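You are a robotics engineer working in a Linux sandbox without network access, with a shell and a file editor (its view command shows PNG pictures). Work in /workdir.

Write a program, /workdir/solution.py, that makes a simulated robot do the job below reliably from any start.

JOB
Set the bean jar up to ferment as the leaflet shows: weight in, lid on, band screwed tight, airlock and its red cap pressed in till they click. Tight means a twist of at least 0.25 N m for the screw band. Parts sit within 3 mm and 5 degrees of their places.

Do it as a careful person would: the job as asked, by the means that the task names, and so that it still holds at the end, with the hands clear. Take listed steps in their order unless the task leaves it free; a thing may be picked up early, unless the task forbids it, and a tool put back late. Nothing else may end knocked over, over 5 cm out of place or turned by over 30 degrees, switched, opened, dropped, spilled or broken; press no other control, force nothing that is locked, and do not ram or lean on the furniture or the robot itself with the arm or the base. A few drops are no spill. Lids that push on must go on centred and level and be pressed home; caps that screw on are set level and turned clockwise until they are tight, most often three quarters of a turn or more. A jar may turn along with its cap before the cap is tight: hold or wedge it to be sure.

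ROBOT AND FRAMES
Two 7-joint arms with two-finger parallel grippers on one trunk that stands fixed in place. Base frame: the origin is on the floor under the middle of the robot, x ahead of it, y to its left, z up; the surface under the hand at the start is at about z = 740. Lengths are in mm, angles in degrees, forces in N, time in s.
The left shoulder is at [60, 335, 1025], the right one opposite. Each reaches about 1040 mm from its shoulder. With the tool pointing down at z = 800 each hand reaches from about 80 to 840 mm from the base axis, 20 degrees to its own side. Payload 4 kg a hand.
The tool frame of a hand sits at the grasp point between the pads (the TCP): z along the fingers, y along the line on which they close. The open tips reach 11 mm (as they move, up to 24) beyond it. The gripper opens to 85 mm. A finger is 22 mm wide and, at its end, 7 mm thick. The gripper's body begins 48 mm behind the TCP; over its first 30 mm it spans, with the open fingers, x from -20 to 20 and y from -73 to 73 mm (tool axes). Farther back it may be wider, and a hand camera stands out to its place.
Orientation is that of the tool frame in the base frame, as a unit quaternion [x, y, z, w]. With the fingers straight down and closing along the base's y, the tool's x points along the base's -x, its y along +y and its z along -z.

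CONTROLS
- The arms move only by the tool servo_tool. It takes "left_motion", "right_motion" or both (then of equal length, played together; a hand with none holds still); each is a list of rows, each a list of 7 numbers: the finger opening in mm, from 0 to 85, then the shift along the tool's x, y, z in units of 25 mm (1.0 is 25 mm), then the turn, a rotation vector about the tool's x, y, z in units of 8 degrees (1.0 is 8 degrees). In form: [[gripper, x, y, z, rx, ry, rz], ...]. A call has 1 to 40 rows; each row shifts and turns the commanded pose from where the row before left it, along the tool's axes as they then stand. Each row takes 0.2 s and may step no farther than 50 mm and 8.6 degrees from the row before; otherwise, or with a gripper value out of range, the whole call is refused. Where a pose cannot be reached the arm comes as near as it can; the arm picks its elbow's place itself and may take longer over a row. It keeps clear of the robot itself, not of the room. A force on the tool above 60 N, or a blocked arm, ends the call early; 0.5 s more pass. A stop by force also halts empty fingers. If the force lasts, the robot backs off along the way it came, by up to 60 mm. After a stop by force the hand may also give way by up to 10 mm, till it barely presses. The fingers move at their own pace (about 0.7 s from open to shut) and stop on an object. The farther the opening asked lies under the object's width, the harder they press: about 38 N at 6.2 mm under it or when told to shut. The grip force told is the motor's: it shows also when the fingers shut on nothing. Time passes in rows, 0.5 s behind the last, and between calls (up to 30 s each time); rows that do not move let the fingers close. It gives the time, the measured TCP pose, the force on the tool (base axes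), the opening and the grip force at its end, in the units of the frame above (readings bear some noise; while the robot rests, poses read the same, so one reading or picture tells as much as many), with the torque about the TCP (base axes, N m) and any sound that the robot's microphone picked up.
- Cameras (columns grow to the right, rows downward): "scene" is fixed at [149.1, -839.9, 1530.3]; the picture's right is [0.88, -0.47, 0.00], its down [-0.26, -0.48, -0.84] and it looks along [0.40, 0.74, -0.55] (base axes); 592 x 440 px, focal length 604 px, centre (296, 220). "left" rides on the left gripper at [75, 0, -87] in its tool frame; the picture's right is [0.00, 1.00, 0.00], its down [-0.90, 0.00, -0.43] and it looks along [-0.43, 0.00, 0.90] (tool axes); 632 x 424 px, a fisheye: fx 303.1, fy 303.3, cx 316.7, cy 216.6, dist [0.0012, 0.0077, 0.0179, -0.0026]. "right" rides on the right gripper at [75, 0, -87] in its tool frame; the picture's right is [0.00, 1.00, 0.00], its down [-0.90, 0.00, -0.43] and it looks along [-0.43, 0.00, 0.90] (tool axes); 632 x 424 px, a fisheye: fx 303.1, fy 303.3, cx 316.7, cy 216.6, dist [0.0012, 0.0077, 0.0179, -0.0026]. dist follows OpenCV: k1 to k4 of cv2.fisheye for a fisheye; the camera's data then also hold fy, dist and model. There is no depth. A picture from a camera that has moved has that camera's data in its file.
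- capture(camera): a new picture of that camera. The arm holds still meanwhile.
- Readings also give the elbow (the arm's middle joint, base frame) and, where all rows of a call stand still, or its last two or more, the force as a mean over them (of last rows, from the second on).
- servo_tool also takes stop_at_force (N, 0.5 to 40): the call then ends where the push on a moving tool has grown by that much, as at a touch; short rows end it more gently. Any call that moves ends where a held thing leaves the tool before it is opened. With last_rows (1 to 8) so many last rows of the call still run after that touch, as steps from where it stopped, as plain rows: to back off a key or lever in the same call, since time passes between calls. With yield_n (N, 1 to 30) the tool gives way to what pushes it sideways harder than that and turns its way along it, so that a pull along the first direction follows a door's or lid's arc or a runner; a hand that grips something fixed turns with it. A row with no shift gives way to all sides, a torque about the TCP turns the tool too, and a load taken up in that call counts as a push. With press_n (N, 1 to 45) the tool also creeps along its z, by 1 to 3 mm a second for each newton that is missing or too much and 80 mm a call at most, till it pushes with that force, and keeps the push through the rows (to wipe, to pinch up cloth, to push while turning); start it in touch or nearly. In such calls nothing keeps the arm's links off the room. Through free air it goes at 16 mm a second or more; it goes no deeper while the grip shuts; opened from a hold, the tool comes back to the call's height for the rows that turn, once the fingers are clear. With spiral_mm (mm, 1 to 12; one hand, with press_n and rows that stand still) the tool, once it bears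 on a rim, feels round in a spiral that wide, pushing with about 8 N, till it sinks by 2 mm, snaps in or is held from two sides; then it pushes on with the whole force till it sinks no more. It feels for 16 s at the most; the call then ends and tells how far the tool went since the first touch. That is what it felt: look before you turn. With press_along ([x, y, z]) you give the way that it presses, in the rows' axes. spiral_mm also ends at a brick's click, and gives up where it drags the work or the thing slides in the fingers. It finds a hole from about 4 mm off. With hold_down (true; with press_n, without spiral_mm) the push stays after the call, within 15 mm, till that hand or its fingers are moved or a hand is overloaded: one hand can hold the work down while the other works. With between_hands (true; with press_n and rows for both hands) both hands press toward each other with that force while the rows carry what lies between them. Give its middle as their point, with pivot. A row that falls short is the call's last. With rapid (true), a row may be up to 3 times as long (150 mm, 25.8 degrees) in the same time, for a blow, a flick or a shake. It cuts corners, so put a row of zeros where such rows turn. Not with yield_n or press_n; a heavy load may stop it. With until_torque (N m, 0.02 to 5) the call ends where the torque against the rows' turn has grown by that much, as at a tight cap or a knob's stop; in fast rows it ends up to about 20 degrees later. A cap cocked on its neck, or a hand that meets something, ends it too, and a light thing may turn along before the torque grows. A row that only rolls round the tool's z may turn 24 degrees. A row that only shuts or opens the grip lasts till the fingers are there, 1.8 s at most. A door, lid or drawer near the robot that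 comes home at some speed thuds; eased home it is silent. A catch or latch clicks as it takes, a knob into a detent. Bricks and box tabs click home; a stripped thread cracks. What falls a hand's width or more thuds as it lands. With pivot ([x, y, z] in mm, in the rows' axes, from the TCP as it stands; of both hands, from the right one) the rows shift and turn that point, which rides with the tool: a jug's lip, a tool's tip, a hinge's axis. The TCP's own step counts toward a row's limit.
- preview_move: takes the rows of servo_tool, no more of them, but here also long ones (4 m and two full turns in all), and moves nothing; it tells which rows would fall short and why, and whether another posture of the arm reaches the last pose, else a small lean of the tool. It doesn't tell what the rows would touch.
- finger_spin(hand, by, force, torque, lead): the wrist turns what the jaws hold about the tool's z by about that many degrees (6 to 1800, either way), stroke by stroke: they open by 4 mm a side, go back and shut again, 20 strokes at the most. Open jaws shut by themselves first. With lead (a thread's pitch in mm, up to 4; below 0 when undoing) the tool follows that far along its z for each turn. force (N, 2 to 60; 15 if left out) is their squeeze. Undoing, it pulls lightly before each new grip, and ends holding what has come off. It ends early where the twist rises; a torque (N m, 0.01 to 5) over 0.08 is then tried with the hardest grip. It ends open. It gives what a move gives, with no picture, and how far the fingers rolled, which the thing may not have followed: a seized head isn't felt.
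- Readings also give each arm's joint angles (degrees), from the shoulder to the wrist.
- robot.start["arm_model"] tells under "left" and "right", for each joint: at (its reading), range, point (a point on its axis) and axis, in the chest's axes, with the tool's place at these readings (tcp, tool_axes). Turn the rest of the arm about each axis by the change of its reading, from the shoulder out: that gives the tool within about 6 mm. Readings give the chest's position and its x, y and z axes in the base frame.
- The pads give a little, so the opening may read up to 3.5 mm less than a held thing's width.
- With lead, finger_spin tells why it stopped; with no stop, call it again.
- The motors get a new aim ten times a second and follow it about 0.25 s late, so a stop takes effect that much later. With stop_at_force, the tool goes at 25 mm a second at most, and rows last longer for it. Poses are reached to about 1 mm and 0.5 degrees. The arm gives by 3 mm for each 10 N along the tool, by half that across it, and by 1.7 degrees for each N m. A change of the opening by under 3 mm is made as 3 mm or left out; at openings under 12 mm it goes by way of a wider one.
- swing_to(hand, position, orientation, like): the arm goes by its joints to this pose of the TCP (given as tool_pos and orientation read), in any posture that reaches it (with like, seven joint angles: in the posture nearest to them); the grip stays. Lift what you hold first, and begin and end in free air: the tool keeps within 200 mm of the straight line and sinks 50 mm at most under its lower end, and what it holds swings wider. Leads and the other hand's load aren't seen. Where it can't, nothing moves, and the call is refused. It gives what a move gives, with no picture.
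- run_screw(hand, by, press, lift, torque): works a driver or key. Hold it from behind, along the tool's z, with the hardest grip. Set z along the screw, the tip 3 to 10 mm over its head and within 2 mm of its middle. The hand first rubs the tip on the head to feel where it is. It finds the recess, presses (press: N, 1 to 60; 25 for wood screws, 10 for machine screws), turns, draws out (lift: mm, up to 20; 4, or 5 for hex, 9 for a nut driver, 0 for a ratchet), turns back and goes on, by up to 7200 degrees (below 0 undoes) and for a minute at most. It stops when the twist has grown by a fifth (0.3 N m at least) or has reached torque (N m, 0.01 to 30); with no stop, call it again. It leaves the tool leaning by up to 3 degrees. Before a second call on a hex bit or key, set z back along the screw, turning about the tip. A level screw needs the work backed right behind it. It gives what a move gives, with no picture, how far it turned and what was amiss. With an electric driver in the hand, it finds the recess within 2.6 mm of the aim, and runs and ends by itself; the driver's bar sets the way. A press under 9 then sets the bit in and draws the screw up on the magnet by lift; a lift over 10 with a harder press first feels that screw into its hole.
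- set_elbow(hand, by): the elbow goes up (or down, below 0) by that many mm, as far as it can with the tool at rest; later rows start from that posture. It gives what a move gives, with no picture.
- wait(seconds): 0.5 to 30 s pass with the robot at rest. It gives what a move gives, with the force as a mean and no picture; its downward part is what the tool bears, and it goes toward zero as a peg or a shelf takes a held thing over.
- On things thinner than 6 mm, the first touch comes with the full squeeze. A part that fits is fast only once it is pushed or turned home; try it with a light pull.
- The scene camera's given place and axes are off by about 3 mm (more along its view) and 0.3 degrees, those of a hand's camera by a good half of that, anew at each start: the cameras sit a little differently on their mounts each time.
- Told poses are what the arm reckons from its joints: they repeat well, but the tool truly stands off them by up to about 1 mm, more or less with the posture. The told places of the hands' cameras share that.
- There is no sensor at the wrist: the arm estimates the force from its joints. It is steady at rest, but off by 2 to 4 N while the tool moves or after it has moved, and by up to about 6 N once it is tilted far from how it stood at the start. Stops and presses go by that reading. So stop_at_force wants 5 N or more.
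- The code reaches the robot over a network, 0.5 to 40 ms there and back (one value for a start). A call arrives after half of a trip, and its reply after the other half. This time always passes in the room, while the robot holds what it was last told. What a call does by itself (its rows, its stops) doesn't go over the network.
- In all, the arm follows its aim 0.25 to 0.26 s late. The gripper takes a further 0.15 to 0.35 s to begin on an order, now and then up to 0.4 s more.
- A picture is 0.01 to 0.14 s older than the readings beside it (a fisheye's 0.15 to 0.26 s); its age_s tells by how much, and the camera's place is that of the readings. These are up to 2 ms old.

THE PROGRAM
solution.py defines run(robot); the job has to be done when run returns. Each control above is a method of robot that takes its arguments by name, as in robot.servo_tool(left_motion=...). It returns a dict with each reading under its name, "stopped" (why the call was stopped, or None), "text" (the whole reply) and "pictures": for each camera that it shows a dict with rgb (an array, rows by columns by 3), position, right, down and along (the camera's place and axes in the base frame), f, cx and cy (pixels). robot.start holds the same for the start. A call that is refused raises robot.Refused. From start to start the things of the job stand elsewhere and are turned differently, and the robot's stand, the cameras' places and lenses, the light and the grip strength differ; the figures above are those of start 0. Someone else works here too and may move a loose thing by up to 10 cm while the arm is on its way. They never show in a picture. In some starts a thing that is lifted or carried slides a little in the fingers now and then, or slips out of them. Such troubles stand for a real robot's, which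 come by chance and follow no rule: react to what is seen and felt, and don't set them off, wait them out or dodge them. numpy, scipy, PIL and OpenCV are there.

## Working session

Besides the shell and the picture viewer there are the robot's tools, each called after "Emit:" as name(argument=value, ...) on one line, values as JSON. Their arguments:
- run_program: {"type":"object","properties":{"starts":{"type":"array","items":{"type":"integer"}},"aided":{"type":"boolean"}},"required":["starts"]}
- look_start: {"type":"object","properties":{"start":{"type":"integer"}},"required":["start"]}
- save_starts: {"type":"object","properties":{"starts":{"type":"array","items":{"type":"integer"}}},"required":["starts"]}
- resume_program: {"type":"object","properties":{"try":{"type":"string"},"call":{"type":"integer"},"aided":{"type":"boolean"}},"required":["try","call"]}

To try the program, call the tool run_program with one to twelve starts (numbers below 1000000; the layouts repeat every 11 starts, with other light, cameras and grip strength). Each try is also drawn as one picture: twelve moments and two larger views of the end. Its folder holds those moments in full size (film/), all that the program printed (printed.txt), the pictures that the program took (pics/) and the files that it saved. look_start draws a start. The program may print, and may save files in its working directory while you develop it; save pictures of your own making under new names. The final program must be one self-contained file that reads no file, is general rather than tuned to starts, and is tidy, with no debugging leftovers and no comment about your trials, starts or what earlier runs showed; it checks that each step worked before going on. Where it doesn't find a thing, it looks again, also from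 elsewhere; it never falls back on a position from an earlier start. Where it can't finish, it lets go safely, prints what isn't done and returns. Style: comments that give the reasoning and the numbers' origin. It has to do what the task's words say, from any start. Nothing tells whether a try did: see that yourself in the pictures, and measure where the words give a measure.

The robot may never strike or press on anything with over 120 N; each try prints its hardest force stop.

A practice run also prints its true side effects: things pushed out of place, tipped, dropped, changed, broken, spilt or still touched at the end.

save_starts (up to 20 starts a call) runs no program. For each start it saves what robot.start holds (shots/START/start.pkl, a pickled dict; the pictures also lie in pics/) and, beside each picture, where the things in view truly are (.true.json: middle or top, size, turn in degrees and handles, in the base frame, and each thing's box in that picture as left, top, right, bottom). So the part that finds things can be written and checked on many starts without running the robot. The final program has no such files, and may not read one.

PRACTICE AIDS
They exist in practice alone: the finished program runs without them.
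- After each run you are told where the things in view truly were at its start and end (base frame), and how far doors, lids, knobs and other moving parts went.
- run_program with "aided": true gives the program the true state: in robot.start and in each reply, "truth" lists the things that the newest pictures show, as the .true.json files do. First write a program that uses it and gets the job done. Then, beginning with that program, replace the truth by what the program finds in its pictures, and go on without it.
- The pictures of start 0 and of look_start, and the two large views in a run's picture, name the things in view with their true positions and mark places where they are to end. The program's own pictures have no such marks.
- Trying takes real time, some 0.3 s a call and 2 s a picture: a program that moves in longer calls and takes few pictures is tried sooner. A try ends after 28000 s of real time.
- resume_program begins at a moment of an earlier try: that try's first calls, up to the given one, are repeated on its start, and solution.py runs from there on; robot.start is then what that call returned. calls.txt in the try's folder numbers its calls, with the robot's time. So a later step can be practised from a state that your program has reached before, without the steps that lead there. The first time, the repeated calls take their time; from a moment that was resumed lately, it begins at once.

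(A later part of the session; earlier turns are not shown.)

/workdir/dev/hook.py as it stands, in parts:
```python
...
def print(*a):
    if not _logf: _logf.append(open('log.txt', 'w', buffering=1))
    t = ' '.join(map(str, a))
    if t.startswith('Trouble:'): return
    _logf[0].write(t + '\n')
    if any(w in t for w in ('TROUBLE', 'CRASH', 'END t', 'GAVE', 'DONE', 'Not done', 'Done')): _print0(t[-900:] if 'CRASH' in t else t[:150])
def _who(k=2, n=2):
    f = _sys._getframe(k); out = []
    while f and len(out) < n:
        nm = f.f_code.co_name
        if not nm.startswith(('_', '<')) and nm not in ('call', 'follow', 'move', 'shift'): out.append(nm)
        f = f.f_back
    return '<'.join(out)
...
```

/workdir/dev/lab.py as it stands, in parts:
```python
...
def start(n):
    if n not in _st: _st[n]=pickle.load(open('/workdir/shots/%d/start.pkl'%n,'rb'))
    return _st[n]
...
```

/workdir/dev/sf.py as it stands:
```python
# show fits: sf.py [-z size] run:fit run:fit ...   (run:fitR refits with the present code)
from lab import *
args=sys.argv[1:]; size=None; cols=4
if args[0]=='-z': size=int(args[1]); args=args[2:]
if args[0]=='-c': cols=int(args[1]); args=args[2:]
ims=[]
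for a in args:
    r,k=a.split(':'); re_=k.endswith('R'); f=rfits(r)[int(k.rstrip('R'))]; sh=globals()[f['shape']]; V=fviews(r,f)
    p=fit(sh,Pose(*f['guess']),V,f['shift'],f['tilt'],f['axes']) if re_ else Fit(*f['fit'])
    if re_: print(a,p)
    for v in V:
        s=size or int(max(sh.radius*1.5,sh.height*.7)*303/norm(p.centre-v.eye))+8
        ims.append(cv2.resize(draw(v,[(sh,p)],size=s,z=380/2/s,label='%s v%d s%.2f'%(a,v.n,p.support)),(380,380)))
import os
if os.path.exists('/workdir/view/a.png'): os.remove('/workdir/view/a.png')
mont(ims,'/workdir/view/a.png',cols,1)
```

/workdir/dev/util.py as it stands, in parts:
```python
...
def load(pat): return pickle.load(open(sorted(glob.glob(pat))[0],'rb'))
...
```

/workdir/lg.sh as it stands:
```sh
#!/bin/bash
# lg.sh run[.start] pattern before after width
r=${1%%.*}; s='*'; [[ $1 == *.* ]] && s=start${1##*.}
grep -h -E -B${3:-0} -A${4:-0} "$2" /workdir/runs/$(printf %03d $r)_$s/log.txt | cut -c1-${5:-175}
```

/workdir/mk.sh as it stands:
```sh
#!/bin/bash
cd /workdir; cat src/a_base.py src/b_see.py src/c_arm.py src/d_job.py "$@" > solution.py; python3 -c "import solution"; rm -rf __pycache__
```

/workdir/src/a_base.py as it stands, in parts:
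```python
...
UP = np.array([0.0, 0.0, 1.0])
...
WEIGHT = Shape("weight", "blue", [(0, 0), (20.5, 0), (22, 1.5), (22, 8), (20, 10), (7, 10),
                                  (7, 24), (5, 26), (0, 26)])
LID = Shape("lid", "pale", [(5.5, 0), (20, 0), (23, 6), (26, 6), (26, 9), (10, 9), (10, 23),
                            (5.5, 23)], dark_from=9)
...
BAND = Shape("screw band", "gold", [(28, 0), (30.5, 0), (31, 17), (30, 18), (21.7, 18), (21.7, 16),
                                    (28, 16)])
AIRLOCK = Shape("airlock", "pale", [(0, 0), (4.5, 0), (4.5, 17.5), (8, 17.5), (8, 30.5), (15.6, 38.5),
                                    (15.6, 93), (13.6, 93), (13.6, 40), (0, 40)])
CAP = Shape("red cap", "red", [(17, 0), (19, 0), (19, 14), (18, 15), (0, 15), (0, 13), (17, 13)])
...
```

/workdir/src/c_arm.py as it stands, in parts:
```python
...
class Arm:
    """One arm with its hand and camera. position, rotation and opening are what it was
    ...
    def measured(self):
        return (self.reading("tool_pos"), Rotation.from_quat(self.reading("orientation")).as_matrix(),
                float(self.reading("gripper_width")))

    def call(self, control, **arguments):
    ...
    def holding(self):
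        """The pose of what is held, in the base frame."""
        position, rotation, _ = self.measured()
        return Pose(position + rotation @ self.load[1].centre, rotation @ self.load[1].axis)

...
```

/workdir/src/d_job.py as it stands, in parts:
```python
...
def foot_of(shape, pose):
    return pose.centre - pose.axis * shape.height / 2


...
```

View /workdir/view/a.png

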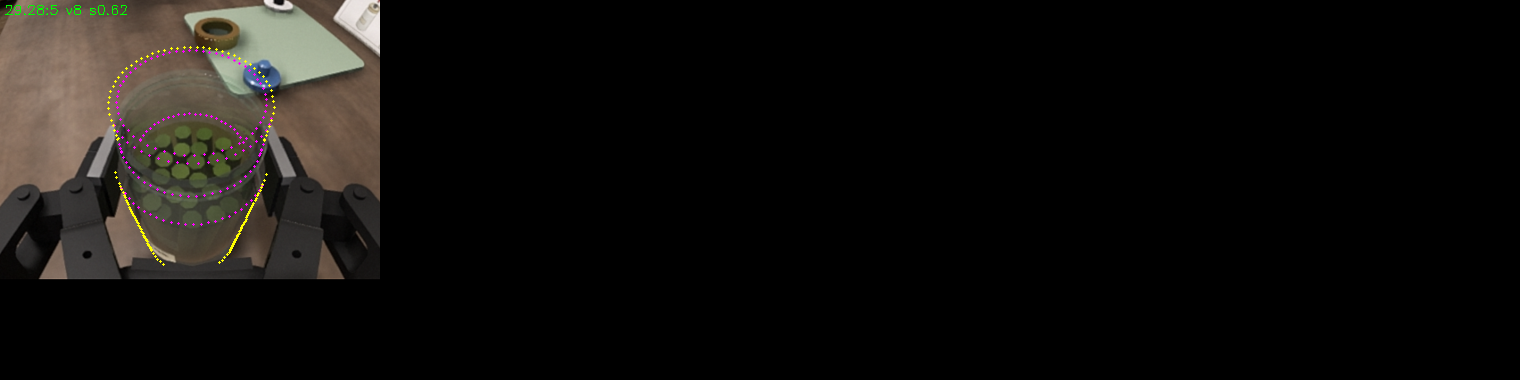

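```bash
cd /workdir && python3 - <<'E'
import json,glob,numpy as np
for n in range(11):
    f=glob.glob('shots/%d/pics/*scene.true.json'%n)[0]
    d=json.load(open(f)); th=d['things'] if isinstance(d,dict) else d
    if n==0: print(json.dumps(th)[:1800])
    for t in th:
        if 'board' in t['name'] or 'jar' in t['name']: print(n,t['name'],t.get('centre') or t.get('top'),t.get('size'),t.get('turn'),end=' | ')
    print()
E
grep -h "set_jar_down<" runs/02[6-9]_*/log.txt | grep fit | awk '{print $3,$4,$(NF-3),$(NF-2),$(NF-1),$NF}' | head -0; grep -h "fit.*set_jar_down<" runs/02[6-9]_*/log.txt | cut -c10-150
```

```text
[{"name": "bean jar", "centre": [660.0, -24.0, 807.0], "size": [62.0, 62.0, 135.0], "yaw": -70.0, "tilt": 0, "foot_top_z": [740.0, 875.0], "box": [311, 227, 343, 298]}, {"name": "pickle weight", "centre": [619.0, 216.0, 761.0], "size": [44.0, 44.0, 26.0], "yaw": -174.0, "tilt": 0, "foot_top_z": [748.0, 774.0], "box": [248, 221, 267, 237]}, {"name": "vented lid", "centre": [674.0, 282.0, 759.0], "size": [52.0, 52.0, 23.0], "yaw": 83.0, "tilt": 0, "foot_top_z": [748.0, 771.0], "box": [256, 202, 277, 217]}, {"name": "screw band", "centre": [584.0, 119.0, 755.0], "size": [61.0, 61.0, 18.0], "yaw": -170.0, "tilt": 13, "foot_top_z": [739.0, 772.0], "box": [247, 243, 277, 270]}, {"name": "airlock", "centre": [653.0, -143.0, 764.0], "size": [32.0, 32.0, 93.0], "yaw": -107.0, "tilt": 90, "foot_top_z": [748.0, 780.0], "box": [330, 306, 381, 325]}, {"name": "airlock cap", "centre": [732.0, -229.0, 755.0], "size": [38.0, 38.0, 15.0], "yaw": -171.0, "tilt": 0, "foot_top_z": [748.0, 763.0], "box": [406, 324, 429, 344]}, {"name": "pale green peg board", "centre": [685.0, -196.0, 754.0], "size": [200.0, 220.0, 28.0], "yaw": -95.0, "tilt": 0, "foot_top_z": [740.0, 768.0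], "box": [311, 288, 465, 392]}, {"name": "pale green board", "centre": [698.0, 182.0, 744.0], "size": [200.0, 220.0, 8.0], "yaw": -99.0, "tilt": 0, "foot_top_z": [740.0, 748.0], "box": [239, 202, 354, 265]}]
0 bean jar [660.0, -24.0, 807.0] [62.0, 62.0, 135.0] None | 0 pale green peg board [685.0, -196.0, 754.0] [200.0, 220.0, 28.0] None | 0 pale green board [698.0, 182.0, 744.0] [200.0, 220.0, 8.0] None | 
1 bean jar [657.0, -65.0, 807.0] [62.0, 62.0, 135.0] None | 1 pale green board [689.0, 114.0, 744.0] [200.0, 220.0, 8.0] None | 1 pale green peg board [655.0, -258.0, 754.0] [200.0, 220.0, 28.0] None | 
2 bean jar [729.0, -91.0, 807.0] [62.0, 62.0, 135.0] None | 
3 bean jar [675.0, -85.0, 807.0] [62.0, 62.0, 135.0] None | 3 pale green peg board [647.0, -282.0, 754.0] [200.0, 220.0, 28.0] None | 
4 bean jar [661.0, -13.0, 807.0] [62.0, 62.0, 135.0] None | 
5 bean jar [710.0, -114.0, 807.0] [62.0, 62.0, 135.0] None | 5 pale green peg board [742.0, -282.0, 754.0] [200.0, 220.0, 28.0] None | 
6 bean jar [660.0, -59.0, 807.0] [62.0, 62.0, 135.0] None | 
7 bean jar [711.0, 39.0, 807.0] [62.0, 62.0, 135.0] None | 7 pale green board [727.0, 203.0, 744.0] [200.0, 220.0, 8.0] None | 
8 bean jar [677.0, -80.0, 807.0] [62.0, 62.0, 135.0] None | 
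9 bean jar [690.0, -15.0, 807.0] [62.0, 62.0, 135.0] None | 9 pale green peg board [681.0, -252.0, 754.0] [200.0, 220.0, 28.0] None | 9 pale green board [664.0, 195.0, 744.0] [200.0, 220.0, 8.0] None | 
10 bean jar [723.0, -169.0, 807.0] [62.0, 62.0, 135.0] None | 10 pale green peg board [743.0, -339.0, 754.0] [200.0, 220.0, 28.0] None | 10 pale green board [744.0, 58.0, 744.0] [200.0, 220.0, 8.0] None | 
fit5 jar     set_jar_down<release_jar v[8] s 0.78 c [480.4 -39.8 820.4] d [0.1 0.6 1.1] tilt 0.5 err [-0.6 -0.8 1.4]
fit64 ew band set_jar_down<release_jar v[77] s 0.70 c [709.5 39.2 885.9] d [0.3 -0.3 0.6] tilt 1.0 err [-0.5 0.2 -0.1]
fit5 jar     set_jar_down<release_jar v[8] s 0.78 c [479.6 -41.4 821.4] d [-0.3 -0.4 1.2] tilt 0.6 err [-0.4 -0.4 1.4]
fit59 ew band set_jar_down<release_jar v[69] s 0.75 c [723.0 -168.1 886.4] d [-0.6 0.4 0.6] tilt 1.0 err [-0.0 -0.1 0.4]
fit5 jar     set_jar_down<release_jar v[8] s 0.80 c [470.0 -49.9 821.2] d [0.3 -0.2 0.8] tilt 0.6 err [0.0 0.1 1.2]
fit62 ew band set_jar_down<release_jar v[76] s 0.74 c [729.3 -90.7 885.5] d [0.1 -0.0 0.3] tilt 0.2 err [0.3 0.3 0.5]
fit5 jar     set_jar_down<release_jar v[8] s 0.62 c [480.8 -42.2 818.3] d [-0.6 -1.9 -4.7] tilt 0.5 err [-1.2 -0.2 10.3]
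fit59 ew band set_jar_down<release_jar v[67] s 0.68 c [660.8 -59.3 885.6] d [-0.2 -0.9 0.5] tilt 1.1 err [-0.2 0.7 -0.4]
fit5 jar     set_jar_down<release_jar v[8] s 0.82 c [478.4 -41.3 822.4] d [-0.8 -1.0 1.8] tilt 0.9 err [-0.6 -0.3 1.4]
fit60 ew band set_jar_down<release_jar v[68] s 0.72 c [709.1 40.5 884.9] d [-0.8 0.4 1.1] tilt 0.3 err [-0.9 -0.5 0.9]
fit5 jar     set_jar_down<release_jar v[8] s 0.70 c [470.7 -49.7 821.5] d [0.0 -0.3 1.1] tilt 0.6 err [-0.3 -0.7 0.5]
fit59 ew band set_jar_down<release_jar v[69] s 0.70 c [676.8 -77.4 884.9] d [0.1 -0.0 0.4] tilt 1.2 err [-0.2 0.6 -0.1]
```

```bash
cd /workdir && grep -H "FAILED CALL" runs/02[0-9]_*/log.txt | cut -c6-200; grep -H "TROUBLE" runs/02[6-9]_*/log.txt | cut -c6-170
```

```text
027_start10/log.txt: 129.8 #91 FAILED CALL l servo_tool travel<put_on<stack pos [720.0 143.4 919.7] w 0.0 | stopped in row 4 (left hand): the held thing left the tool;  | None
027_start14/log.txt: 341.5 #221 FAILED CALL r servo_tool travel<travel<put_on pos [583.8 -340.7 903.5] w 15.9 | stopped in row 5 (right hand): the held thing left the tool; | None
028_start16/log.txt: 317.9 #201 FAILED CALL r servo_tool travel<travel<put_on pos [519.4 -350.7 950.4] w 0.0 | stopped in row 19 (right hand): the held thing left the tool | thud
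028_start21/log.txt: 353.1 #218 FAILED CALL r servo_tool travel<travel<put_on pos [522.2 -350.0 949.9] w 0.0 | stopped in row 4 (right hand): the held thing left the tool; | thud
028_start24/log.txt:  89.2 #55 FAILED CALL l servo_tool grasp<pick_up<stack pos [768.9 89.9 843.4] w 0.0 | stopped in row 4 (left hand): the held thing left the tool;  | None
028_start26/log.txt: 377.8 #249 FAILED CALL r servo_tool travel<put_down<pick_up pos [502.7 -249.8 819.3] w 0.0 | stopped in row 9 (right hand): the held thing left the tool; | snap
029_start18/log.txt: 342.4 #220 FAILED CALL r servo_tool travel<travel<put_on pos [538.4 -340.2 937.0] w 0.0 | stopped in row 19 (right hand): the held thing left the tool | None
029_start28/log.txt: 364.7 #239 FAILED CALL r servo_tool grasp<pick_up<stack pos [606.4 -228.5 828.4] w 20.7 | stopped in row 4 (right hand): the held thing left the tool; | snap
026_start5/log.txt: 154.1 #109 TROUBLE grasp<pick_up: the lid is no longer where it was
027_start10/log.txt: 128.3 #90 TROUBLE travel<put_on: the lid slipped out of the fingers
027_start10/log.txt: 193.7 #147 TROUBLE grasp<pick_up: the screw band is no longer where it was
027_start14/log.txt: 128.7 #86 TROUBLE grasp<pick_up: the lid is no longer where it was
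027_start14/log.txt: 339.9 #220 TROUBLE travel<travel: the airlock slipped out of the fingers
027_start15/log.txt: 161.4 #118 TROUBLE grasp<pick_up: the screw band is no longer where it was
027_start15/log.txt: 391.1 #260 TROUBLE press<click_in: the right arm was stopped: stopped in row 1 (right hand): the force on the tool passed its limit at 60 N (the
028_start16/log.txt: 313.4 #200 TROUBLE travel<travel: the airlock slipped out of the fingers
028_start20/log.txt: 346.9 #222 TROUBLE press<click_in: the right arm was stopped: stopped in row 1 (right hand): the held thing left the tool; the commanded pose is
028_start21/log.txt: 308.1 #184 TROUBLE aim<put_on: the jar is no longer where it was
028_start21/log.txt: 351.3 #217 TROUBLE travel<travel: the airlock slipped out of the fingers
028_start21/log.txt: 353.6 #219 TROUBLE fingers<recover: the left arm was stopped: stopped in row 1 (right hand): the held thing left the tool; the commanded pose is
028_start21/log.txt: 438.4 #289 TROUBLE press<click_in: the right arm was stopped: stopped in row 1 (right hand): the force on the tool passed its limit at 60 N (the
028_start23/log.txt:  84.9 #53 TROUBLE grasp<pick_up: the weight is no longer where it was
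028_start24/log.txt:  87.3 #54 TROUBLE grasp<pick_up: the weight slipped out of the fingers
028_start26/log.txt: 375.1 #248 TROUBLE travel<put_down: the red cap slipped out of the fingers
029_start18/log.txt: 338.1 #219 TROUBLE travel<travel: the airlock slipped out of the fingers
029_start18/log.txt: 438.3 #294 TROUBLE press<click_in: the right arm was stopped: stopped in row 5 (right hand): the held thing left the tool; the commanded pose is
029_start21/log.txt: 306.0 #188 TROUBLE grasp<pick_up: the airlock is no longer where it was
029_start24/log.txt: 329.8 #214 TROUBLE grasp<pick_up: the airlock is no longer where it was
029_start28/log.txt: 363.5 #238 TROUBLE grasp<pick_up: the red cap slipped out of the fingers
029_start30/log.txt:  96.0 #67 TROUBLE grasp<pick_up: the weight is no longer where it was
```

```bash
cd /workdir && cat > dev/prov.py <<'E'


# ======== development: lets go of parts on purpose to exercise the recovery (not part of the final program)
_P = dict(plan=None)
_follow0 = Arm.follow
def _follow(self, poses, touch=None, pressing=False):
    if _P['plan'] is None:
        rng = np.random.default_rng(int(abs(self.robot.start['pictures']['left']['rgb'].astype(np.int64).sum())) % 100000)
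        _P['rng'] = rng
        parts = [WEIGHT, LID, BAND, AIRLOCK, CAP]
        _P['plan'] = {parts[i]: str(rng.choice(['mid', 'mid', 'end', 'over'])) for i in rng.choice(5, 2, replace=False)}
        print('DONE plan', {s.name: v for s, v in _P['plan'].items()})
    mode = self.load and _P['plan'].get(self.load[0])
    who = _who(n=3)
    if mode and ((mode in ('mid', 'end') and who.startswith('travel<put_on')) or (mode == 'over' and who.startswith('put_on'))):
        del _P['plan'][self.load[0]]
        k = len(poses) if mode != 'mid' else max(1, int(len(poses) * _P['rng'].uniform(0.3, 0.9)))
        _follow0(self, poses[:k], pressing=True)
        print('DONE provoke', self.load[0].name, mode, 'at', foot_of(self.load[0], self.holding()))
        self.robot.servo_tool(**{self.side + '_motion': [[min(85, self.measured()[2] + (20 if self.load[0] is not BAND else 12)), 0, 0, 0, 0, 0, 0]] * 3})
        if mode == 'over':
            lift = (25 * UP) @ self.rotation / 25
            self.robot.servo_tool(**{self.side + '_motion': [[min(85, self.measured()[2] + 20), *map(float, lift), 0, 0, 0]] * (2 if self.load[0] is not AIRLOCK else 4)})
        self.call('servo_tool', **{self.side + '_motion': [[0, 0, 0, 0, 0, 0, 0]]})
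    return _follow0(self, poses, touch, pressing)
Arm.follow = _follow
E
sed -i "s/nm not in ('call', 'follow', 'move', 'shift')/nm not in ('call', 'follow', 'move', 'shift')/" dev/hook.py; ./mk.sh dev/hook.py dev/prov.py
```

```text
(no output)
```

Emit:
run_program(starts=[0,1,2,3,4,5,6,7], aided=true)

```text
start 0: the program ran to its end; ended at 627 s after 435 calls; force stops 0; side effects: none; picture: runs/030_start0/film.png
truly, at the start (base frame, mm): bean jar middle [660.0, -24.0, 807.0], turned -70.0 degrees; pickle weight middle [619.0, 216.0, 761.0], turned -174.0 degrees; vented lid middle [674.0, 282.0, 759.0], turned 83.0 degrees; screw band middle [584.0, 119.0, 755.0], turned -170.0 degrees; airlock middle [653.0, -143.0, 764.0], turned -107.0 degrees; airlock cap middle [732.0, -229.0, 755.0], turned -171.0 degrees; pale green peg board middle [685.0, -196.0, 754.0], turned -95.0 degrees; pale green board middle [698.0, 182.0, 744.0], turned -99.0 degrees
truly, at the end (base frame, mm): bean jar middle [660.0, -23.0, 807.0], turned -68.0 degrees; pickle weight middle [660.0, -23.0, 855.0], turned 175.0 degrees; vented lid middle [660.0, -22.0, 880.0], turned 70.0 degrees; screw band middle [660.0, -23.0, 871.0], turned -33.0 degrees; airlock middle [660.0, -22.0, 920.0], turned 58.0 degrees; airlock cap middle [660.0, -22.0, 964.0], turned 149.0 degrees; pale green peg board middle [685.0, -196.0, 754.0], turned -95.0 degrees; pale green board middle [698.0, 182.0, 744.0], turned -99.0 degrees
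DONE plan {'airlock': 'end', 'lid': 'mid'}
  96.3 #67 TROUBLE grasp<pick_up: the weight is no longer where it was
DONE provoke lid mid at [624.8 222.0 887.8]
 169.9 #127 TROUBLE travel<put_on: the lid slipped out of the fingers
DONE provoke airlock end at [480.1 -45.3 915.6]
 368.9 #238 TROUBLE travel<put_on: the airlock slipped out of the fingers
 398.3 #258 TROUBLE check_seat<stack: the airlock does not sit on the jar as it should
Done: the jar is set up to ferment.
END t 627 calls 433 pics 89

start 1: the program ran to its end; ended at 544 s after 357 calls; force stops 0; side effects: none; picture: runs/030_start1/film.png
truly, at the start (base frame, mm): bean jar middle [657.0, -65.0, 807.0], turned -110.0 degrees; pickle weight middle [725.0, 83.0, 761.0], turned -40.0 degrees; vented lid middle [785.0, 192.0, 759.0], turned 16.0 degrees; screw band middle [577.0, 122.0, 757.0], turned 121.0 degrees; airlock middle [648.0, -342.0, 764.0], turned 165.0 degrees; airlock cap middle [740.0, -255.0, 755.0], turned 86.0 degrees; pale green board middle [689.0, 114.0, 744.0], turned -93.0 degrees; pale green peg board middle [655.0, -258.0, 754.0], turned -102.0 degrees
truly, at the end (base frame, mm): bean jar middle [657.0, -64.0, 807.0], turned -110.0 degrees; pickle weight middle [657.0, -65.0, 855.0], turned -32.0 degrees; vented lid middle [656.0, -64.0, 880.0], turned 10.0 degrees; screw band middle [657.0, -64.0, 871.0], turned -83.0 degrees; airlock middle [656.0, -64.0, 920.0], turned 95.0 degrees; airlock cap middle [656.0, -64.0, 964.0], turned 76.0 degrees; pale green peg board middle [655.0, -258.0, 754.0], turned -102.0 degrees; pale green board middle [689.0, 114.0, 744.0], turned -93.0 degrees
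DONE plan {'lid': 'over', 'airlock': 'end'}
DONE provoke lid over at [479.6 -42.8 883.1]
 156.0 #114 TROUBLE put_on<stack: the lid slipped out of the fingers
DONE provoke airlock end at [478.1 -47.9 915.6]
 320.1 #197 TROUBLE travel<put_on: the airlock slipped out of the fingers
 349.0 #217 TROUBLE check_seat<stack: the airlock does not sit on the jar as it should
Done: the jar is set up to ferment.
END t 544 calls 354 pics 77

start 2: the program ran to its end; ended at 862 s after 647 calls; force stops 0; side effects: none; picture: runs/030_start2/film.png
truly, at the start (base frame, mm): bean jar middle [729.0, -91.0, 807.0], turned -74.0 degrees; pickle weight middle [770.0, 90.0, 761.0], turned -16.0 degrees; vented lid middle [627.0, 19.0, 756.0], turned -161.0 degrees; screw band middle [669.0, 142.0, 757.0], turned 18.0 degrees; airlock middle [743.0, -195.0, 764.0], turned -109.0 degrees; airlock cap middle [708.0, -350.0, 755.0], turned 172.0 degrees
truly, at the end (base frame, mm): bean jar middle [728.0, -89.0, 807.0], turned -70.0 degrees; pickle weight middle [728.0, -89.0, 855.0], turned -2.0 degrees; vented lid middle [727.0, -89.0, 880.0], turned 116.0 degrees; screw band middle [728.0, -89.0, 871.0], turned -159.0 degrees; airlock middle [727.0, -89.0, 920.0], turned -109.0 degrees; airlock cap middle [479.0, -309.0, 747.0], turned 37.0 degrees; pale green peg board middle [730.0, -272.0, 754.0], turned -94.0 degrees; pale green board middle [746.0, 110.0, 744.0], turned -90.0 degrees
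DONE plan {'red cap': 'mid', 'weight': 'mid'}
DONE provoke weight mid at [692.2 68.8 941.0]
 100.3 #72 TROUBLE travel<put_on: the weight slipped out of the fingers
 400.8 #275 TROUBLE grasp<pick_up: the red cap is no longer where it was
DONE provoke red cap mid at [552.2 -150.3 1010.3]
 433.8 #302 TROUBLE travel<put_on: the red cap slipped out of the fingers
 514.7 #365 TROUBLE put_on<stack: the red cap does not go into its place
 567.4 #411 TROUBLE put_on<stack: the red cap does not go into its place
 621.0 #457 TROUBLE put_on<stack: the red cap does not go into its place
 675.1 #503 TROUBLE put_on<stack: the red cap does not go into its place
 729.1 #549 TROUBLE put_on<stack: the red cap does not go into its place
 782.5 #595 TROUBLE put_on<stack: the red cap does not go into its place
Not done: press the red cap on.
END t 862 calls 645 pics 119

start 3: the program ran to its end; ended at 515 s after 368 calls; force stops 0; side effects: none; picture: runs/030_start3/film.png
truly, at the start (base frame, mm): bean jar middle [675.0, -85.0, 807.0], turned -100.0 degrees; pickle weight middle [702.0, 56.0, 761.0], turned -118.0 degrees; vented lid middle [761.0, 174.0, 759.0], turned -16.0 degrees; screw band middle [581.0, 15.0, 755.0], turned -164.0 degrees; airlock middle [677.0, -331.0, 764.0], turned 150.0 degrees; airlock cap middle [600.0, -197.0, 755.0], turned 26.0 degrees; pale green peg board middle [647.0, -282.0, 754.0], turned -97.0 degrees
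truly, at the end (base frame, mm): bean jar middle [675.0, -85.0, 807.0], turned -99.0 degrees; pickle weight middle [675.0, -86.0, 855.0], turned -22.0 degrees; vented lid middle [674.0, -85.0, 880.0], turned -21.0 degrees; screw band middle [675.0, -85.0, 871.0], turned -15.0 degrees; airlock middle [674.0, -85.0, 921.0], turned -8.0 degrees; airlock cap middle [674.0, -85.0, 964.0], turned 16.0 degrees; pale green peg board middle [647.0, -282.0, 754.0], turned -97.0 degrees; pale green board middle [697.0, 91.0, 744.0], turned -92.0 degrees
DONE plan {'screw band': 'over', 'weight': 'end'}
DONE provoke weight end at [371.3 -38.3 897.2]
 100.5 #72 TROUBLE travel<put_on: the weight slipped out of the fingers
DONE provoke screw band over at [427.9 -57.3 900.5]
 217.9 #168 TROUBLE put_on<stack: the screw band slipped out of the fingers
 319.8 #207 TROUBLE grasp<pick_up: the airlock is no longer where it was
 403.8 #275 TROUBLE press<click_in: the right arm was stopped: stopped in row 3 (right hand): the held thing left the tool; the commanded pose is now 
Done: the jar is set up to ferment.
END t 515 calls 365 pics 78

start 4: the program ran to its end; ended at 370 s after 290 calls; force stops 0; side effects: none; picture: runs/030_start4/film.png
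truly, at the start (base frame, mm): bean jar middle [661.0, -13.0, 807.0], turned -105.0 degrees; pickle weight middle [766.0, 251.0, 761.0], turned 171.0 degrees; vented lid middle [582.0, 176.0, 759.0], turned 99.0 degrees; screw band middle [727.0, 125.0, 757.0], turned 172.0 degrees; airlock middle [710.0, -279.0, 764.0], turned 137.0 degrees; airlock cap middle [793.0, -138.0, 752.0], turned -126.0 degrees
truly, at the end (base frame, mm): bean jar middle [661.0, -14.0, 807.0], turned -104.0 degrees; pickle weight middle [662.0, -14.0, 855.0], turned 162.0 degrees; vented lid middle [639.0, 190.0, 759.0], turned 114.0 degrees; screw band middle [727.0, 125.0, 757.0], turned 172.0 degrees; airlock middle [710.0, -279.0, 764.0], turned 137.0 degrees; airlock cap middle [793.0, -138.0, 752.0], turned -126.0 degrees; pale green peg board middle [676.0, -231.0, 754.0], turned -96.0 degrees; pale green board middle [680.0, 164.0, 744.0], turned -79.0 degrees
DONE plan {'red cap': 'over', 'airlock': 'mid'}
 135.7 #101 TROUBLE grasp<pick_up: the lid slipped out of the fingers
 155.9 #120 TROUBLE grasp<pick_up: the lid is no longer where it was
 187.8 #148 TROUBLE grasp<pick_up: the fingers have no hold on the lid
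 207.7 #166 TROUBLE grasp<pick_up: the fingers have no hold on the lid
 227.4 #184 TROUBLE grasp<pick_up: the fingers have no hold on the lid
 247.4 #202 TROUBLE grasp<pick_up: the fingers have no hold on the lid
 267.6 #220 TROUBLE grasp<pick_up: the fingers have no hold on the lid
 287.6 #238 TROUBLE grasp<pick_up: the fingers have no hold on the lid
Not done: put the lid on, set the band on, screw the band tight, let go of the jar, press the airlock in, press the red cap on.
END t 370 calls 290 pics 67

start 5: the program ran to its end; ended at 946 s after 696 calls; force stops 0; side effects: none; picture: runs/030_start5/film.png
truly, at the start (base frame, mm): bean jar middle [710.0, -114.0, 807.0], turned -80.0 degrees; pickle weight middle [864.0, 28.0, 759.0], turned -165.0 degrees; vented lid middle [710.0, 179.0, 759.0], turned 178.0 degrees; screw band middle [682.0, 24.0, 757.0], turned -164.0 degrees; airlock middle [711.0, -376.0, 764.0], turned 42.0 degrees; airlock cap middle [781.0, -325.0, 755.0], turned 180.0 degrees; pale green peg board middle [742.0, -282.0, 754.0], turned -89.0 degrees
truly, at the end (base frame, mm): bean jar middle [710.0, -114.0, 807.0], turned -81.0 degrees; pickle weight middle [711.0, -113.0, 855.0], turned 122.0 degrees; vented lid middle [710.0, -114.0, 880.0], turned 153.0 degrees; screw band middle [710.0, -114.0, 871.0], turned 21.0 degrees; airlock middle [710.0, -114.0, 921.0], turned -111.0 degrees; airlock cap middle [478.0, -258.0, 747.0], turned 178.0 degrees; pale green peg board middle [742.0, -282.0, 754.0], turned -89.0 degrees; pale green board middle [746.0, 110.0, 744.0], turned -90.0 degrees
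DONE plan {'lid': 'mid', 'red cap': 'end'}
DONE provoke lid mid at [679.2 155.8 886.0]
 174.1 #128 TROUBLE travel<put_on: the lid slipped out of the fingers
DONE provoke red cap end at [403.0 -41.1 990.0]
 452.2 #304 TROUBLE travel<put_on: the red cap slipped out of the fingers
 543.1 #368 TROUBLE put_on<stack: the red cap does not go into its place
 596.8 #414 TROUBLE put_on<stack: the red cap does not go into its place
 650.8 #460 TROUBLE put_on<stack: the red cap does not go into its place
 705.0 #506 TROUBLE put_on<stack: the red cap does not go into its place
 758.6 #552 TROUBLE put_on<stack: the red cap does not go into its place
 812.6 #598 TROUBLE put_on<stack: the red cap does not go into its place
 866.8 #644 TROUBLE put_on<stack: the red cap does not go into its place
Not done: press the red cap on.
END t 946 calls 694 pics 126

start 6: the program ran to its end; ended at 393 s after 303 calls; force stops 0; side effects: none; picture: runs/030_start6/film.png
truly, at the start (base frame, mm): bean jar middle [660.0, -59.0, 807.0], turned -81.0 degrees; pickle weight middle [616.0, 89.0, 761.0], turned -116.0 degrees; vented lid middle [758.0, 255.0, 759.0], turned 121.0 degrees; screw band middle [604.0, 188.0, 757.0], turned -15.0 degrees; airlock middle [646.0, -342.0, 764.0], turned 5.0 degrees; airlock cap middle [607.0, -228.0, 755.0], turned 135.0 degrees
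truly, at the end (base frame, mm): bean jar middle [661.0, -58.0, 807.0], turned -84.0 degrees; pickle weight middle [447.0, -8.0, 753.0], turned 162.0 degrees; vented lid middle [758.0, 255.0, 759.0], turned 121.0 degrees; screw band middle [604.0, 188.0, 757.0], turned -15.0 degrees; airlock middle [646.0, -342.0, 764.0], turned 5.0 degrees; airlock cap middle [607.0, -228.0, 755.0], turned 135.0 degrees; pale green peg board middle [696.0, -240.0, 754.0], turned -90.0 degrees; pale green board middle [689.0, 171.0, 744.0], turned -93.0 degrees
DONE plan {'airlock': 'over', 'weight': 'mid'}
DONE provoke weight mid at [454.6 -1.4 943.2]
 101.0 #73 TROUBLE travel<put_on: the weight slipped out of the fingers
 130.5 #99 TROUBLE locate<grasp: the weight is not made out
 178.6 #135 TROUBLE grasp<pick_up: the fingers have no hold on the weight
 207.3 #160 TROUBLE grasp<pick_up: the fingers have no hold on the weight
 236.8 #185 TROUBLE grasp<pick_up: the fingers have no hold on the weight
 265.6 #210 TROUBLE grasp<pick_up: the fingers have no hold on the weight
 294.6 #235 TROUBLE grasp<pick_up: the fingers have no hold on the weight
 316.1 #254 TROUBLE grasp<pick_up: the fingers have no hold on the weight
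Not done: put the weight in, put the lid on, set the band on, screw the band tight, let go of the jar, press the airlock in, press the red cap on.
END t 393 calls 302 pics 71

start 7: the program ran to its end; ended at 531 s after 416 calls; force stops 0; side effects: ferment band on the floor; picture: runs/030_start7/film.png
truly, at the start (base frame, mm): bean jar middle [711.0, 39.0, 807.0], turned -110.0 degrees; pickle weight middle [845.0, 106.0, 758.0], turned -99.0 degrees; vented lid middle [707.0, 261.0, 759.0], turned 72.0 degrees; screw band middle [655.0, 170.0, 757.0], turned -171.0 degrees; airlock middle [706.0, -254.0, 764.0], turned 56.0 degrees; airlock cap middle [625.0, -151.0, 753.0], turned -80.0 degrees; pale green board middle [727.0, 203.0, 744.0], turned -86.0 degrees
truly, at the end (base frame, mm): bean jar middle [711.0, 39.0, 807.0], turned -110.0 degrees; pickle weight middle [713.0, 39.0, 855.0], turned -149.0 degrees; vented lid middle [711.0, 38.0, 880.0], turned 52.0 degrees; airlock middle [706.0, -254.0, 764.0], turned 56.0 degrees; airlock cap middle [625.0, -151.0, 753.0], turned -80.0 degrees; pale green board middle [727.0, 203.0, 744.0], turned -86.0 degrees; pale green peg board middle [746.0, -190.0, 754.0], turned -90.0 degrees
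DONE plan {'lid': 'mid', 'screw band': 'end'}
DONE provoke lid mid at [593.6 149.6 890.2]
 177.4 #128 TROUBLE travel<put_on: the lid slipped out of the fingers
DONE provoke screw band end at [424.0 -17.6 914.8]
 241.8 #182 TROUBLE travel<put_on: the screw band slipped out of the fingers
 275.7 #211 TROUBLE search<locate: the screw band is nowhere to be seen
 317.4 #241 TROUBLE search<locate: the screw band is nowhere to be seen
 347.2 #266 TROUBLE search<locate: the screw band is nowhere to be seen
 375.4 #291 TROUBLE search<locate: the screw band is nowhere to be seen
 403.8 #316 TROUBLE search<locate: the screw band is nowhere to be seen
 432.2 #341 TROUBLE search<locate: the screw band is nowhere to be seen
 459.9 #366 TROUBLE search<locate: the screw band is nowhere to be seen
Not done: set the band on, screw the band tight, let go of the jar, press the airlock in, press the red cap on.
END t 531 calls 414 pics 104
```

```bash
cd /workdir && ./lg.sh 30.4 "slipped" 6 30 190; ./lg.sh 30.6 "slipped" 1 30 190
```

```text
 118.9   fit16 weight  check_seat<stack v[19, 20] s 0.54 c [480.1 -38.8 855.5] d [0.3 0.5 0.5] tilt 1.9 err [0.1 0.2 0.5]
 124.6   find lid     locate<grasp s 1.13 c [580.0 177.5 759.5] err [-2.0 1.5 0.5]
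 124.6   fit17 lid     locate<grasp v[21, 22] s 0.95 c [581.8 176.2 760.5] d [1.8 -1.3 1.0] tilt 0.6 err [-0.2 0.2 1.5]
 124.6   grasp lid pos [581.8 176.2 783.1] cam az -20 lean 0 askew 0 open 38 (0.2 s)
 130.7   fit18 lid     grasp<pick_up v[23] s 0.96 c [581.8 176.3 760.1] d [-0.1 0.2 0.6] tilt 0.4 err [-0.2 0.3 1.1]
 134.5   fit19 lid     grasp<pick_up v[24] s 0.97 c [581.8 176.3 759.6] d [-0.1 0.1 0.1] tilt 0.6 err [-0.2 0.3 0.6]
 135.7 #101 TROUBLE grasp<pick_up: the lid slipped out of the fingers
 137.1 #102 FAILED CALL l servo_tool grasp<pick_up<stack pos [581.6 177.2 838.6] w 0.0 | stopped in row 4 (left hand): the held thing left the tool;  | None
 143.0   find lid     locate<grasp s 0.80 c [634.3 189.7 759.5] err [-3.7 -0.3 0.5] tt 180
 149.0   find ew band locate<grasp s 1.13 c [726.8 124.7 757.0] err [-0.2 -0.3 0.0]
 149.0   find airlock locate<grasp s 0.65 c [641.8 179.7 763.6] err [-68.2 458.7 -0.4]
 149.0   find lid     locate<grasp s 0.86 c [631.8 187.2 759.5] err [-6.2 -2.8 0.5] tt 180
 149.0   fit20 lid     locate<grasp v[27, 28] s 0.46 c [633.0 187.7 767.1] d [1.2 0.5 7.6] tilt 14.0 err [-5.0 -2.3 8.1] tt 180
 149.0   grasp lid pos [628.0 184.9 790.0] cam az 31 lean 14 askew 0 open 38 (0.2 s)
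 155.9   fit21 lid     grasp<pick_up v[29] s 0.36 c [634.6 188.6 766.6] d [1.6 0.9 -0.5] tilt 15.0 err [-3.4 -1.4 7.6] tt 180
 155.9 #120 TROUBLE grasp<pick_up: the lid is no longer where it was
 162.8   find ew band locate<grasp s 1.12 c [728.0 125.2 757.0] err [1.0 0.2 0.0]
 162.8   find lid     locate<grasp s 0.80 c [630.5 192.7 759.5] err [-7.5 2.7 0.5] tt 180
 162.8   find peg     locate<grasp s 0.66 c [710.5 127.7 758.0] 
 162.8   fit22 lid     locate<grasp v[30, 31] s 0.44 c [632.5 191.1 766.9] d [2.0 -1.6 7.4] tilt 14.2 err [-5.5 1.1 7.9] tt 180
 168.9   find ew band locate<grasp s 1.11 c [728.0 125.2 757.0] err [1.0 0.2 0.0]
 168.9   find airlock locate<grasp s 0.65 c [643.0 180.2 763.6] err [-67.0 459.2 -0.4]
 168.9   find lid     locate<grasp s 0.84 c [633.0 187.7 759.5] err [-5.0 -2.3 0.5] tt 180
 168.9   fit23 lid     locate<grasp v[32, 33] s 0.44 c [632.6 187.8 766.5] d [-0.4 0.2 7.0] tilt 13.7 err [-5.4 -2.2 7.5] tt 180
 176.1   find ew band locate<grasp s 1.11 c [725.5 125.2 757.0] err [-1.5 0.2 0.0]
 176.1   find airlock locate<grasp s 0.67 c [635.5 202.7 763.6] err [-74.5 481.7 -0.4]
 176.1   find lid     locate<grasp s 0.80 c [633.0 195.2 759.5] err [-5.0 5.2 0.5] tt 180
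 176.1   fit24 lid     locate<grasp v[34, 35] s 0.62 c [638.0 190.4 767.3] d [5.0 -4.8 7.8] tilt 1.4 err [0.0 0.4 8.3] tt 180
 176.1   grasp lid pos [638.3 189.8 791.0] cam az -10 lean 1 askew 0 open 38 (0.2 s)
 182.5   fit25 lid     grasp<pick_up v[36] s 0.59 c [638.4 190.2 767.6] d [0.4 -0.1 0.3] tilt 1.4 err [0.4 0.2 8.6] tt 180
 186.3   fit26 lid     grasp<pick_up v[37] s 0.52 c [638.0 189.8 767.6] d [-0.0 -0.5 0.3] tilt 1.7 err [-0.0 -0.2 7.6] tt 179
 187.8 #148 TROUBLE grasp<pick_up: the fingers have no hold on the lid
 196.6   find ew band locate<grasp s 1.13 c [728.0 125.4 757.0] err [1.0 0.4 0.0]
 196.6   find airlock locate<grasp s 0.61 c [630.5 200.4 763.6] err [-79.5 479.4 -0.4]
 196.6   find lid     locate<grasp s 0.82 c [630.5 190.4 759.5] err [-7.5 0.4 0.5] tt 180
 196.6   find peg     locate<grasp s 0.64 c [710.5 130.4 758.0] 
 196.6   fit27 lid     locate<grasp v[38, 39] s 0.63 c [638.2 190.2 767.8] d [7.7 -0.2 8.3] tilt 1.0 err [0.2 0.2 8.8] tt 180
DONE provoke weight mid at [454.6 -1.4 943.2]
 101.0 #73 TROUBLE travel<put_on: the weight slipped out of the fingers
 104.0 #74 FAILED CALL l servo_tool travel<put_on<stack pos [454.9 -1.4 979.3] w 0.0 |  | None
 111.7   find weight  locate<grasp s 1.00 c [447.2 -3.9 761.0] err [-0.8 3.1 8.0] tt 134
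 111.7   find peg     locate<grasp s 0.63 c [434.7 -28.9 758.0] 
 111.7   fit14 weight  locate<grasp v[18, 19] s 0.15 c [447.6 -8.5 759.1] d [0.4 -4.6 -1.9] tilt 32.0 err [-0.4 -1.5 6.1] tt 134
 117.1   find weight  locate<grasp s 1.01 c [444.7 -3.9 761.0] err [-3.3 3.1 8.0] tt 134
 117.1   fit15 weight  locate<grasp v[20, 21] s 0.23 c [447.5 -6.8 759.9] d [2.8 -2.9 -1.1] tilt 18.2 err [-0.5 0.2 6.9] tt 134
 122.7   find weight  locate<grasp s 1.02 c [447.2 -3.9 761.0] err [-0.8 3.1 8.0] tt 134
 122.7   find peg     locate<grasp s 0.77 c [432.2 -103.9 758.0] 
 122.7   fit16 weight  locate<grasp v[22, 23] s 0.26 c [447.1 -5.9 759.6] d [-0.1 -2.0 -1.4] tilt 13.7 err [-0.9 1.1 6.6] tt 134
 130.5   find weight  locate<grasp s 1.01 c [444.7 -3.9 761.0] err [-3.3 3.1 8.0] tt 134
 130.5   find peg     locate<grasp s 0.67 c [522.2 -41.4 758.0] 
 130.5   fit17 weight  locate<grasp v[24, 25] s 0.31 c [446.4 -6.2 761.1] d [1.7 -2.3 0.1] tilt 2.7 err [-1.6 0.8 8.1] tt 134
 130.5 #99 TROUBLE locate<grasp: the weight is not made out
 151.3   find weight  match<search s 0.00 c [150.0 -710.0 761.0] err [-298.0 -703.0 8.0] tt 134
 154.0   find weight  match<search s 0.98 c [445.0 -5.0 761.0] err [-3.0 2.0 8.0] tt 134
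 159.5   find weight  locate<grasp s 0.95 c [445.0 -5.0 761.0] err [-3.0 2.0 8.0] tt 134
 159.5   find peg     locate<grasp s 0.66 c [467.5 2.5 758.0] 
 159.5   fit18 weight  locate<grasp v[28, 29] s 0.20 c [439.1 -0.5 761.8] d [-5.9 4.5 0.8] tilt 14.0 err [-8.9 6.5 8.8] tt 134
 166.5   find weight  locate<grasp s 1.04 c [445.0 -5.0 761.0] err [-3.0 2.0 8.0] tt 134
 166.5   fit19 weight  locate<grasp v[30, 31] s 0.74 c [439.2 -0.6 764.7] d [-5.8 4.4 3.7] tilt 45.7 err [-8.8 6.4 11.7] tt 134
 166.5   grasp weight pos [426.3 8.8 785.7] cam az -40 lean 34 askew 12 open 32 (0.2 s)
 173.2   fit20 weight  grasp<pick_up v[32] s 0.84 c [439.0 -0.8 764.4] d [-0.2 -0.2 -0.3] tilt 46.0 err [-9.0 6.2 11.4] tt 134
 177.1   fit21 weight  grasp<pick_up v[33] s 0.76 c [438.8 -0.7 764.7] d [-0.4 -0.1 -0.0] tilt 45.7 err [-9.2 6.3 11.7] tt 134
 178.6 #135 TROUBLE grasp<pick_up: the fingers have no hold on the weight
 188.7   find weight  locate<grasp s 0.98 c [444.2 -5.6 761.0] err [-3.8 1.4 8.0] tt 134
 188.7   fit22 weight  locate<grasp v[34, 35] s 0.36 c [443.5 -3.6 762.9] d [-0.7 2.0 1.9] tilt 27.9 err [-4.5 3.4 9.9] tt 134
 195.6   find weight  locate<grasp s 1.04 c [444.2 -5.6 761.0] err [-3.8 1.4 8.0] tt 134
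 195.6   fit23 weight  locate<grasp v[36, 37] s 0.73 c [439.1 -0.7 764.4] d [-5.1 4.9 3.4] tilt 45.4 err [-8.9 6.3 11.4] tt 134
 195.6   grasp weight pos [426.3 8.7 785.3] cam az -39 lean 33 askew 12 open 32 (0.2 s)
 202.0   fit24 weight  grasp<pick_up v[38] s 0.79 c [439.1 -1.0 764.1] d [-0.0 -0.3 -0.2] tilt 46.0 err [-8.9 6.0 11.1] tt 134
```

```bash
cd /workdir && ./lg.sh 30.2 "red cap slipped" 0 16 190; ./lg.sh 30.5 "red cap slipped" 0 16 190;  ./lg.sh 30.5 "fit.*red cap loc" 0 0 190; ./lg.sh 30.7 "band slipped" 0 8 190
```

```text
 433.8 #302 TROUBLE travel<put_on: the red cap slipped out of the fingers
 436.8 #303 FAILED CALL r servo_tool travel<put_on<stack pos [552.0 -149.5 1038.2] w 0.0 |  | snap
 445.5   find peg     locate<grasp s 0.63 c [512.7 -142.8 758.0] 
 445.5   find red cap locate<grasp s 1.03 c [522.7 -137.8 755.5] err [6.7 -1.8 8.5] tt 180
 445.5   find peg     locate<grasp s 0.63 c [512.7 -142.8 758.0] 
 445.5   fit52 red cap locate<grasp v[64, 65] s 0.92 c [517.4 -136.4 749.8] d [-5.2 1.3 -5.7] tilt 3.0 err [1.4 -0.4 2.8] tt 180
 445.5   grasp red cap pos [517.4 -136.4 766.3] cam az -100 lean 0 askew 0 open 56 (1.9 s)
 453.6   fit53 red cap grasp<pick_up v[66] s 0.93 c [516.7 -136.3 748.0] d [-0.7 0.1 0.5] tilt 0.1 err [0.7 -0.3 1.0] tt 180
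 457.4   fit54 red cap grasp<pick_up v[67] s 0.95 c [516.7 -136.0 748.4] d [-0.8 0.4 0.9] tilt 0.0 err [0.7 -0.0 1.4] tt 180
 461.6   fit55 red cap lies_straight<pick_up v[68] s 1.00 c [518.4 -136.5 803.3] d [-0.1 -0.4 0.5] tilt 1.1 err [0.4 -0.5 1.3] tt 180
 467.7   fit56 red cap lies_straight<put_on v[69] s 0.97 c [394.7 -48.7 998.8] d [0.2 0.1 1.5] tilt 0.4 err [0.7 0.3 1.8] tt 179
 467.7   fit57 ew band sight_jar<aim v[69] s 0.69 c [469.1 -50.2 871.5] d [0.5 0.3 0.0] tilt 0.0 err [1.1 0.8 0.5]
 467.7   fit58 airlock aim<put_on v[69] s 1.00 c [469.3 -49.5 920.9] d [0.3 0.6 0.4] tilt 0.7 err [0.3 0.5 -0.1] tt 1
 472.5   DESCENT red cap foot [-0.7 0.5 975.2] -> [-0.7 0.8 969.4]
 475.8   fit59 red cap lies_straight<put_on v[70] s 0.97 c [394.9 -50.4 998.4] d [0.3 0.1 0.3] tilt 0.6 err [0.9 -0.4 2.4] tt 179
 475.8   fit60 ew band sight_jar<aim v[70] s 0.63 c [469.1 -50.3 871.5] d [0.0 -0.1 0.0] tilt 0.0 err [1.1 0.7 0.5]
 475.8   fit61 airlock aim<put_on v[70] s 0.97 c [469.1 -49.9 920.9] d [0.0 0.4 0.4] tilt 0.6 err [0.1 0.1 -0.1] tt 1
 452.2 #304 TROUBLE travel<put_on: the red cap slipped out of the fingers
 455.2 #305 FAILED CALL r servo_tool travel<put_on<stack pos [405.3 -41.3 1017.6] w 0.0 |  | snap
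 463.2   find red cap locate<grasp s 0.91 c [394.0 -36.2 755.5] err [2.0 4.8 8.5] tt 180
 463.2   fit54 red cap locate<grasp v[64, 65] s 0.95 c [392.7 -39.8 751.5] d [-1.3 -3.6 -4.0] tilt 1.4 err [0.7 1.2 4.5] tt 180
 463.2   grasp red cap pos [390.9 -39.3 771.3] cam az -180 lean 6 askew 6 open 56 (5.1 s)
 476.5 #316 r set_elbow mind_elbow<travel pos [384.8 -37.2 826.6] F [0.9 0.4 0.7] w 56.0 J [25, 36, -30, 109, 35, 42, 104] |  |  
 478.2   fit55 red cap grasp<pick_up v[66] s 0.92 c [390.7 -40.7 750.8] d [-2.0 -0.8 -0.8] tilt 1.3 err [-1.3 0.3 3.8] tt 180
 482.0   fit56 red cap grasp<pick_up v[67] s 0.98 c [391.0 -41.0 750.0] d [-1.6 -1.1 -1.6] tilt 1.3 err [-1.0 0.0 3.0] tt 180
 485.8   fit57 red cap lies_straight<pick_up v[68] s 1.00 c [391.9 -39.5 803.4] d [0.7 -0.0 -1.1] tilt 1.3 err [-0.1 -0.5 1.4] tt 180
 493.4   fit58 red cap lies_straight<put_on v[69] s 1.00 c [405.0 -39.7 997.7] d [-0.1 0.2 0.1] tilt 5.6 err [1.0 0.3 1.7] tt 174
 493.4   fit59 ew band sight_jar<aim v[69] s 0.76 c [481.1 -40.2 871.5] d [0.5 -0.0 -0.0] tilt 0.0 err [1.1 0.8 0.5]
 493.4   fit60 airlock aim<put_on v[69] s 1.00 c [480.7 -39.4 920.8] d [-0.5 0.8 0.3] tilt 0.9 err [0.7 0.6 0.8] tt 1
 498.5   DESCENT red cap foot [0.3 -0.1 974.5] -> [0.4 -0.1 968.5]
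 501.7   fit61 red cap lies_straight<put_on v[70] s 1.00 c [406.0 -39.9 997.1] d [-0.1 0.1 -0.0] tilt 5.7 err [0.0 0.1 1.1] tt 174
 501.7   fit62 ew band sight_jar<aim v[70] s 0.76 c [481.1 -39.9 871.4] d [-0.1 0.3 -0.1] tilt 0.0 err [1.1 1.1 0.4]
 501.7   fit63 airlock aim<put_on v[70] s 1.00 c [480.7 -39.2 920.8] d [-0.4 0.7 0.3] tilt 0.8 err [0.7 0.8 0.8] tt 1
 506.8   DESCENT red cap foot [-0.5 0.2 975.6] -> [-0.1 0.6 968.5]
 434.7   fit50 red cap locate<grasp v[59, 60] s 0.93 c [781.9 -325.0 755.8] d [-3.1 0.0 0.3] tilt 0.5 err [0.9 0.0 0.8]
--
 463.2   fit54 red cap locate<grasp v[64, 65] s 0.95 c [392.7 -39.8 751.5] d [-1.3 -3.6 -4.0] tilt 1.4 err [0.7 1.2 4.5] tt 180
 241.8 #182 TROUBLE travel<put_on: the screw band slipped out of the fingers
 244.8 #183 FAILED CALL l servo_tool travel<put_on<stack pos [423.3 -17.7 937.5] w 0.0 |  | None
 251.4   find peg     locate<grasp s 0.61 c [508.9 -120.3 758.0] 
 255.7   find ew band match<search s 0.16 c [890.0 55.0 757.0] err [419.0 -633.0 748.0]
 258.5   find ew band match<search s 0.12 c [242.5 -312.5 757.0] err [-228.5 -1000.5 748.0]
 262.3   find ew band match<search s 0.17 c [870.0 135.0 757.0] err [399.0 -553.0 748.0]
 265.3   find ew band match<search s 0.24 c [895.0 -152.5 757.0] err [424.0 -840.5 748.0]
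 269.3   find ew band match<search s 0.16 c [937.5 -140.0 757.0] err [466.5 -828.0 748.0]
 272.2   find ew band match<search s 0.11 c [902.5 -92.5 757.0] err [431.5 -780.5 748.0]
```

```bash
cd /workdir/dev && python3 sf.py -c 4 30.2:52 30.5:54 30.5:50 30.4:27 30.6:23 30.5:55 30.5:56
```

```text
(no output)
```

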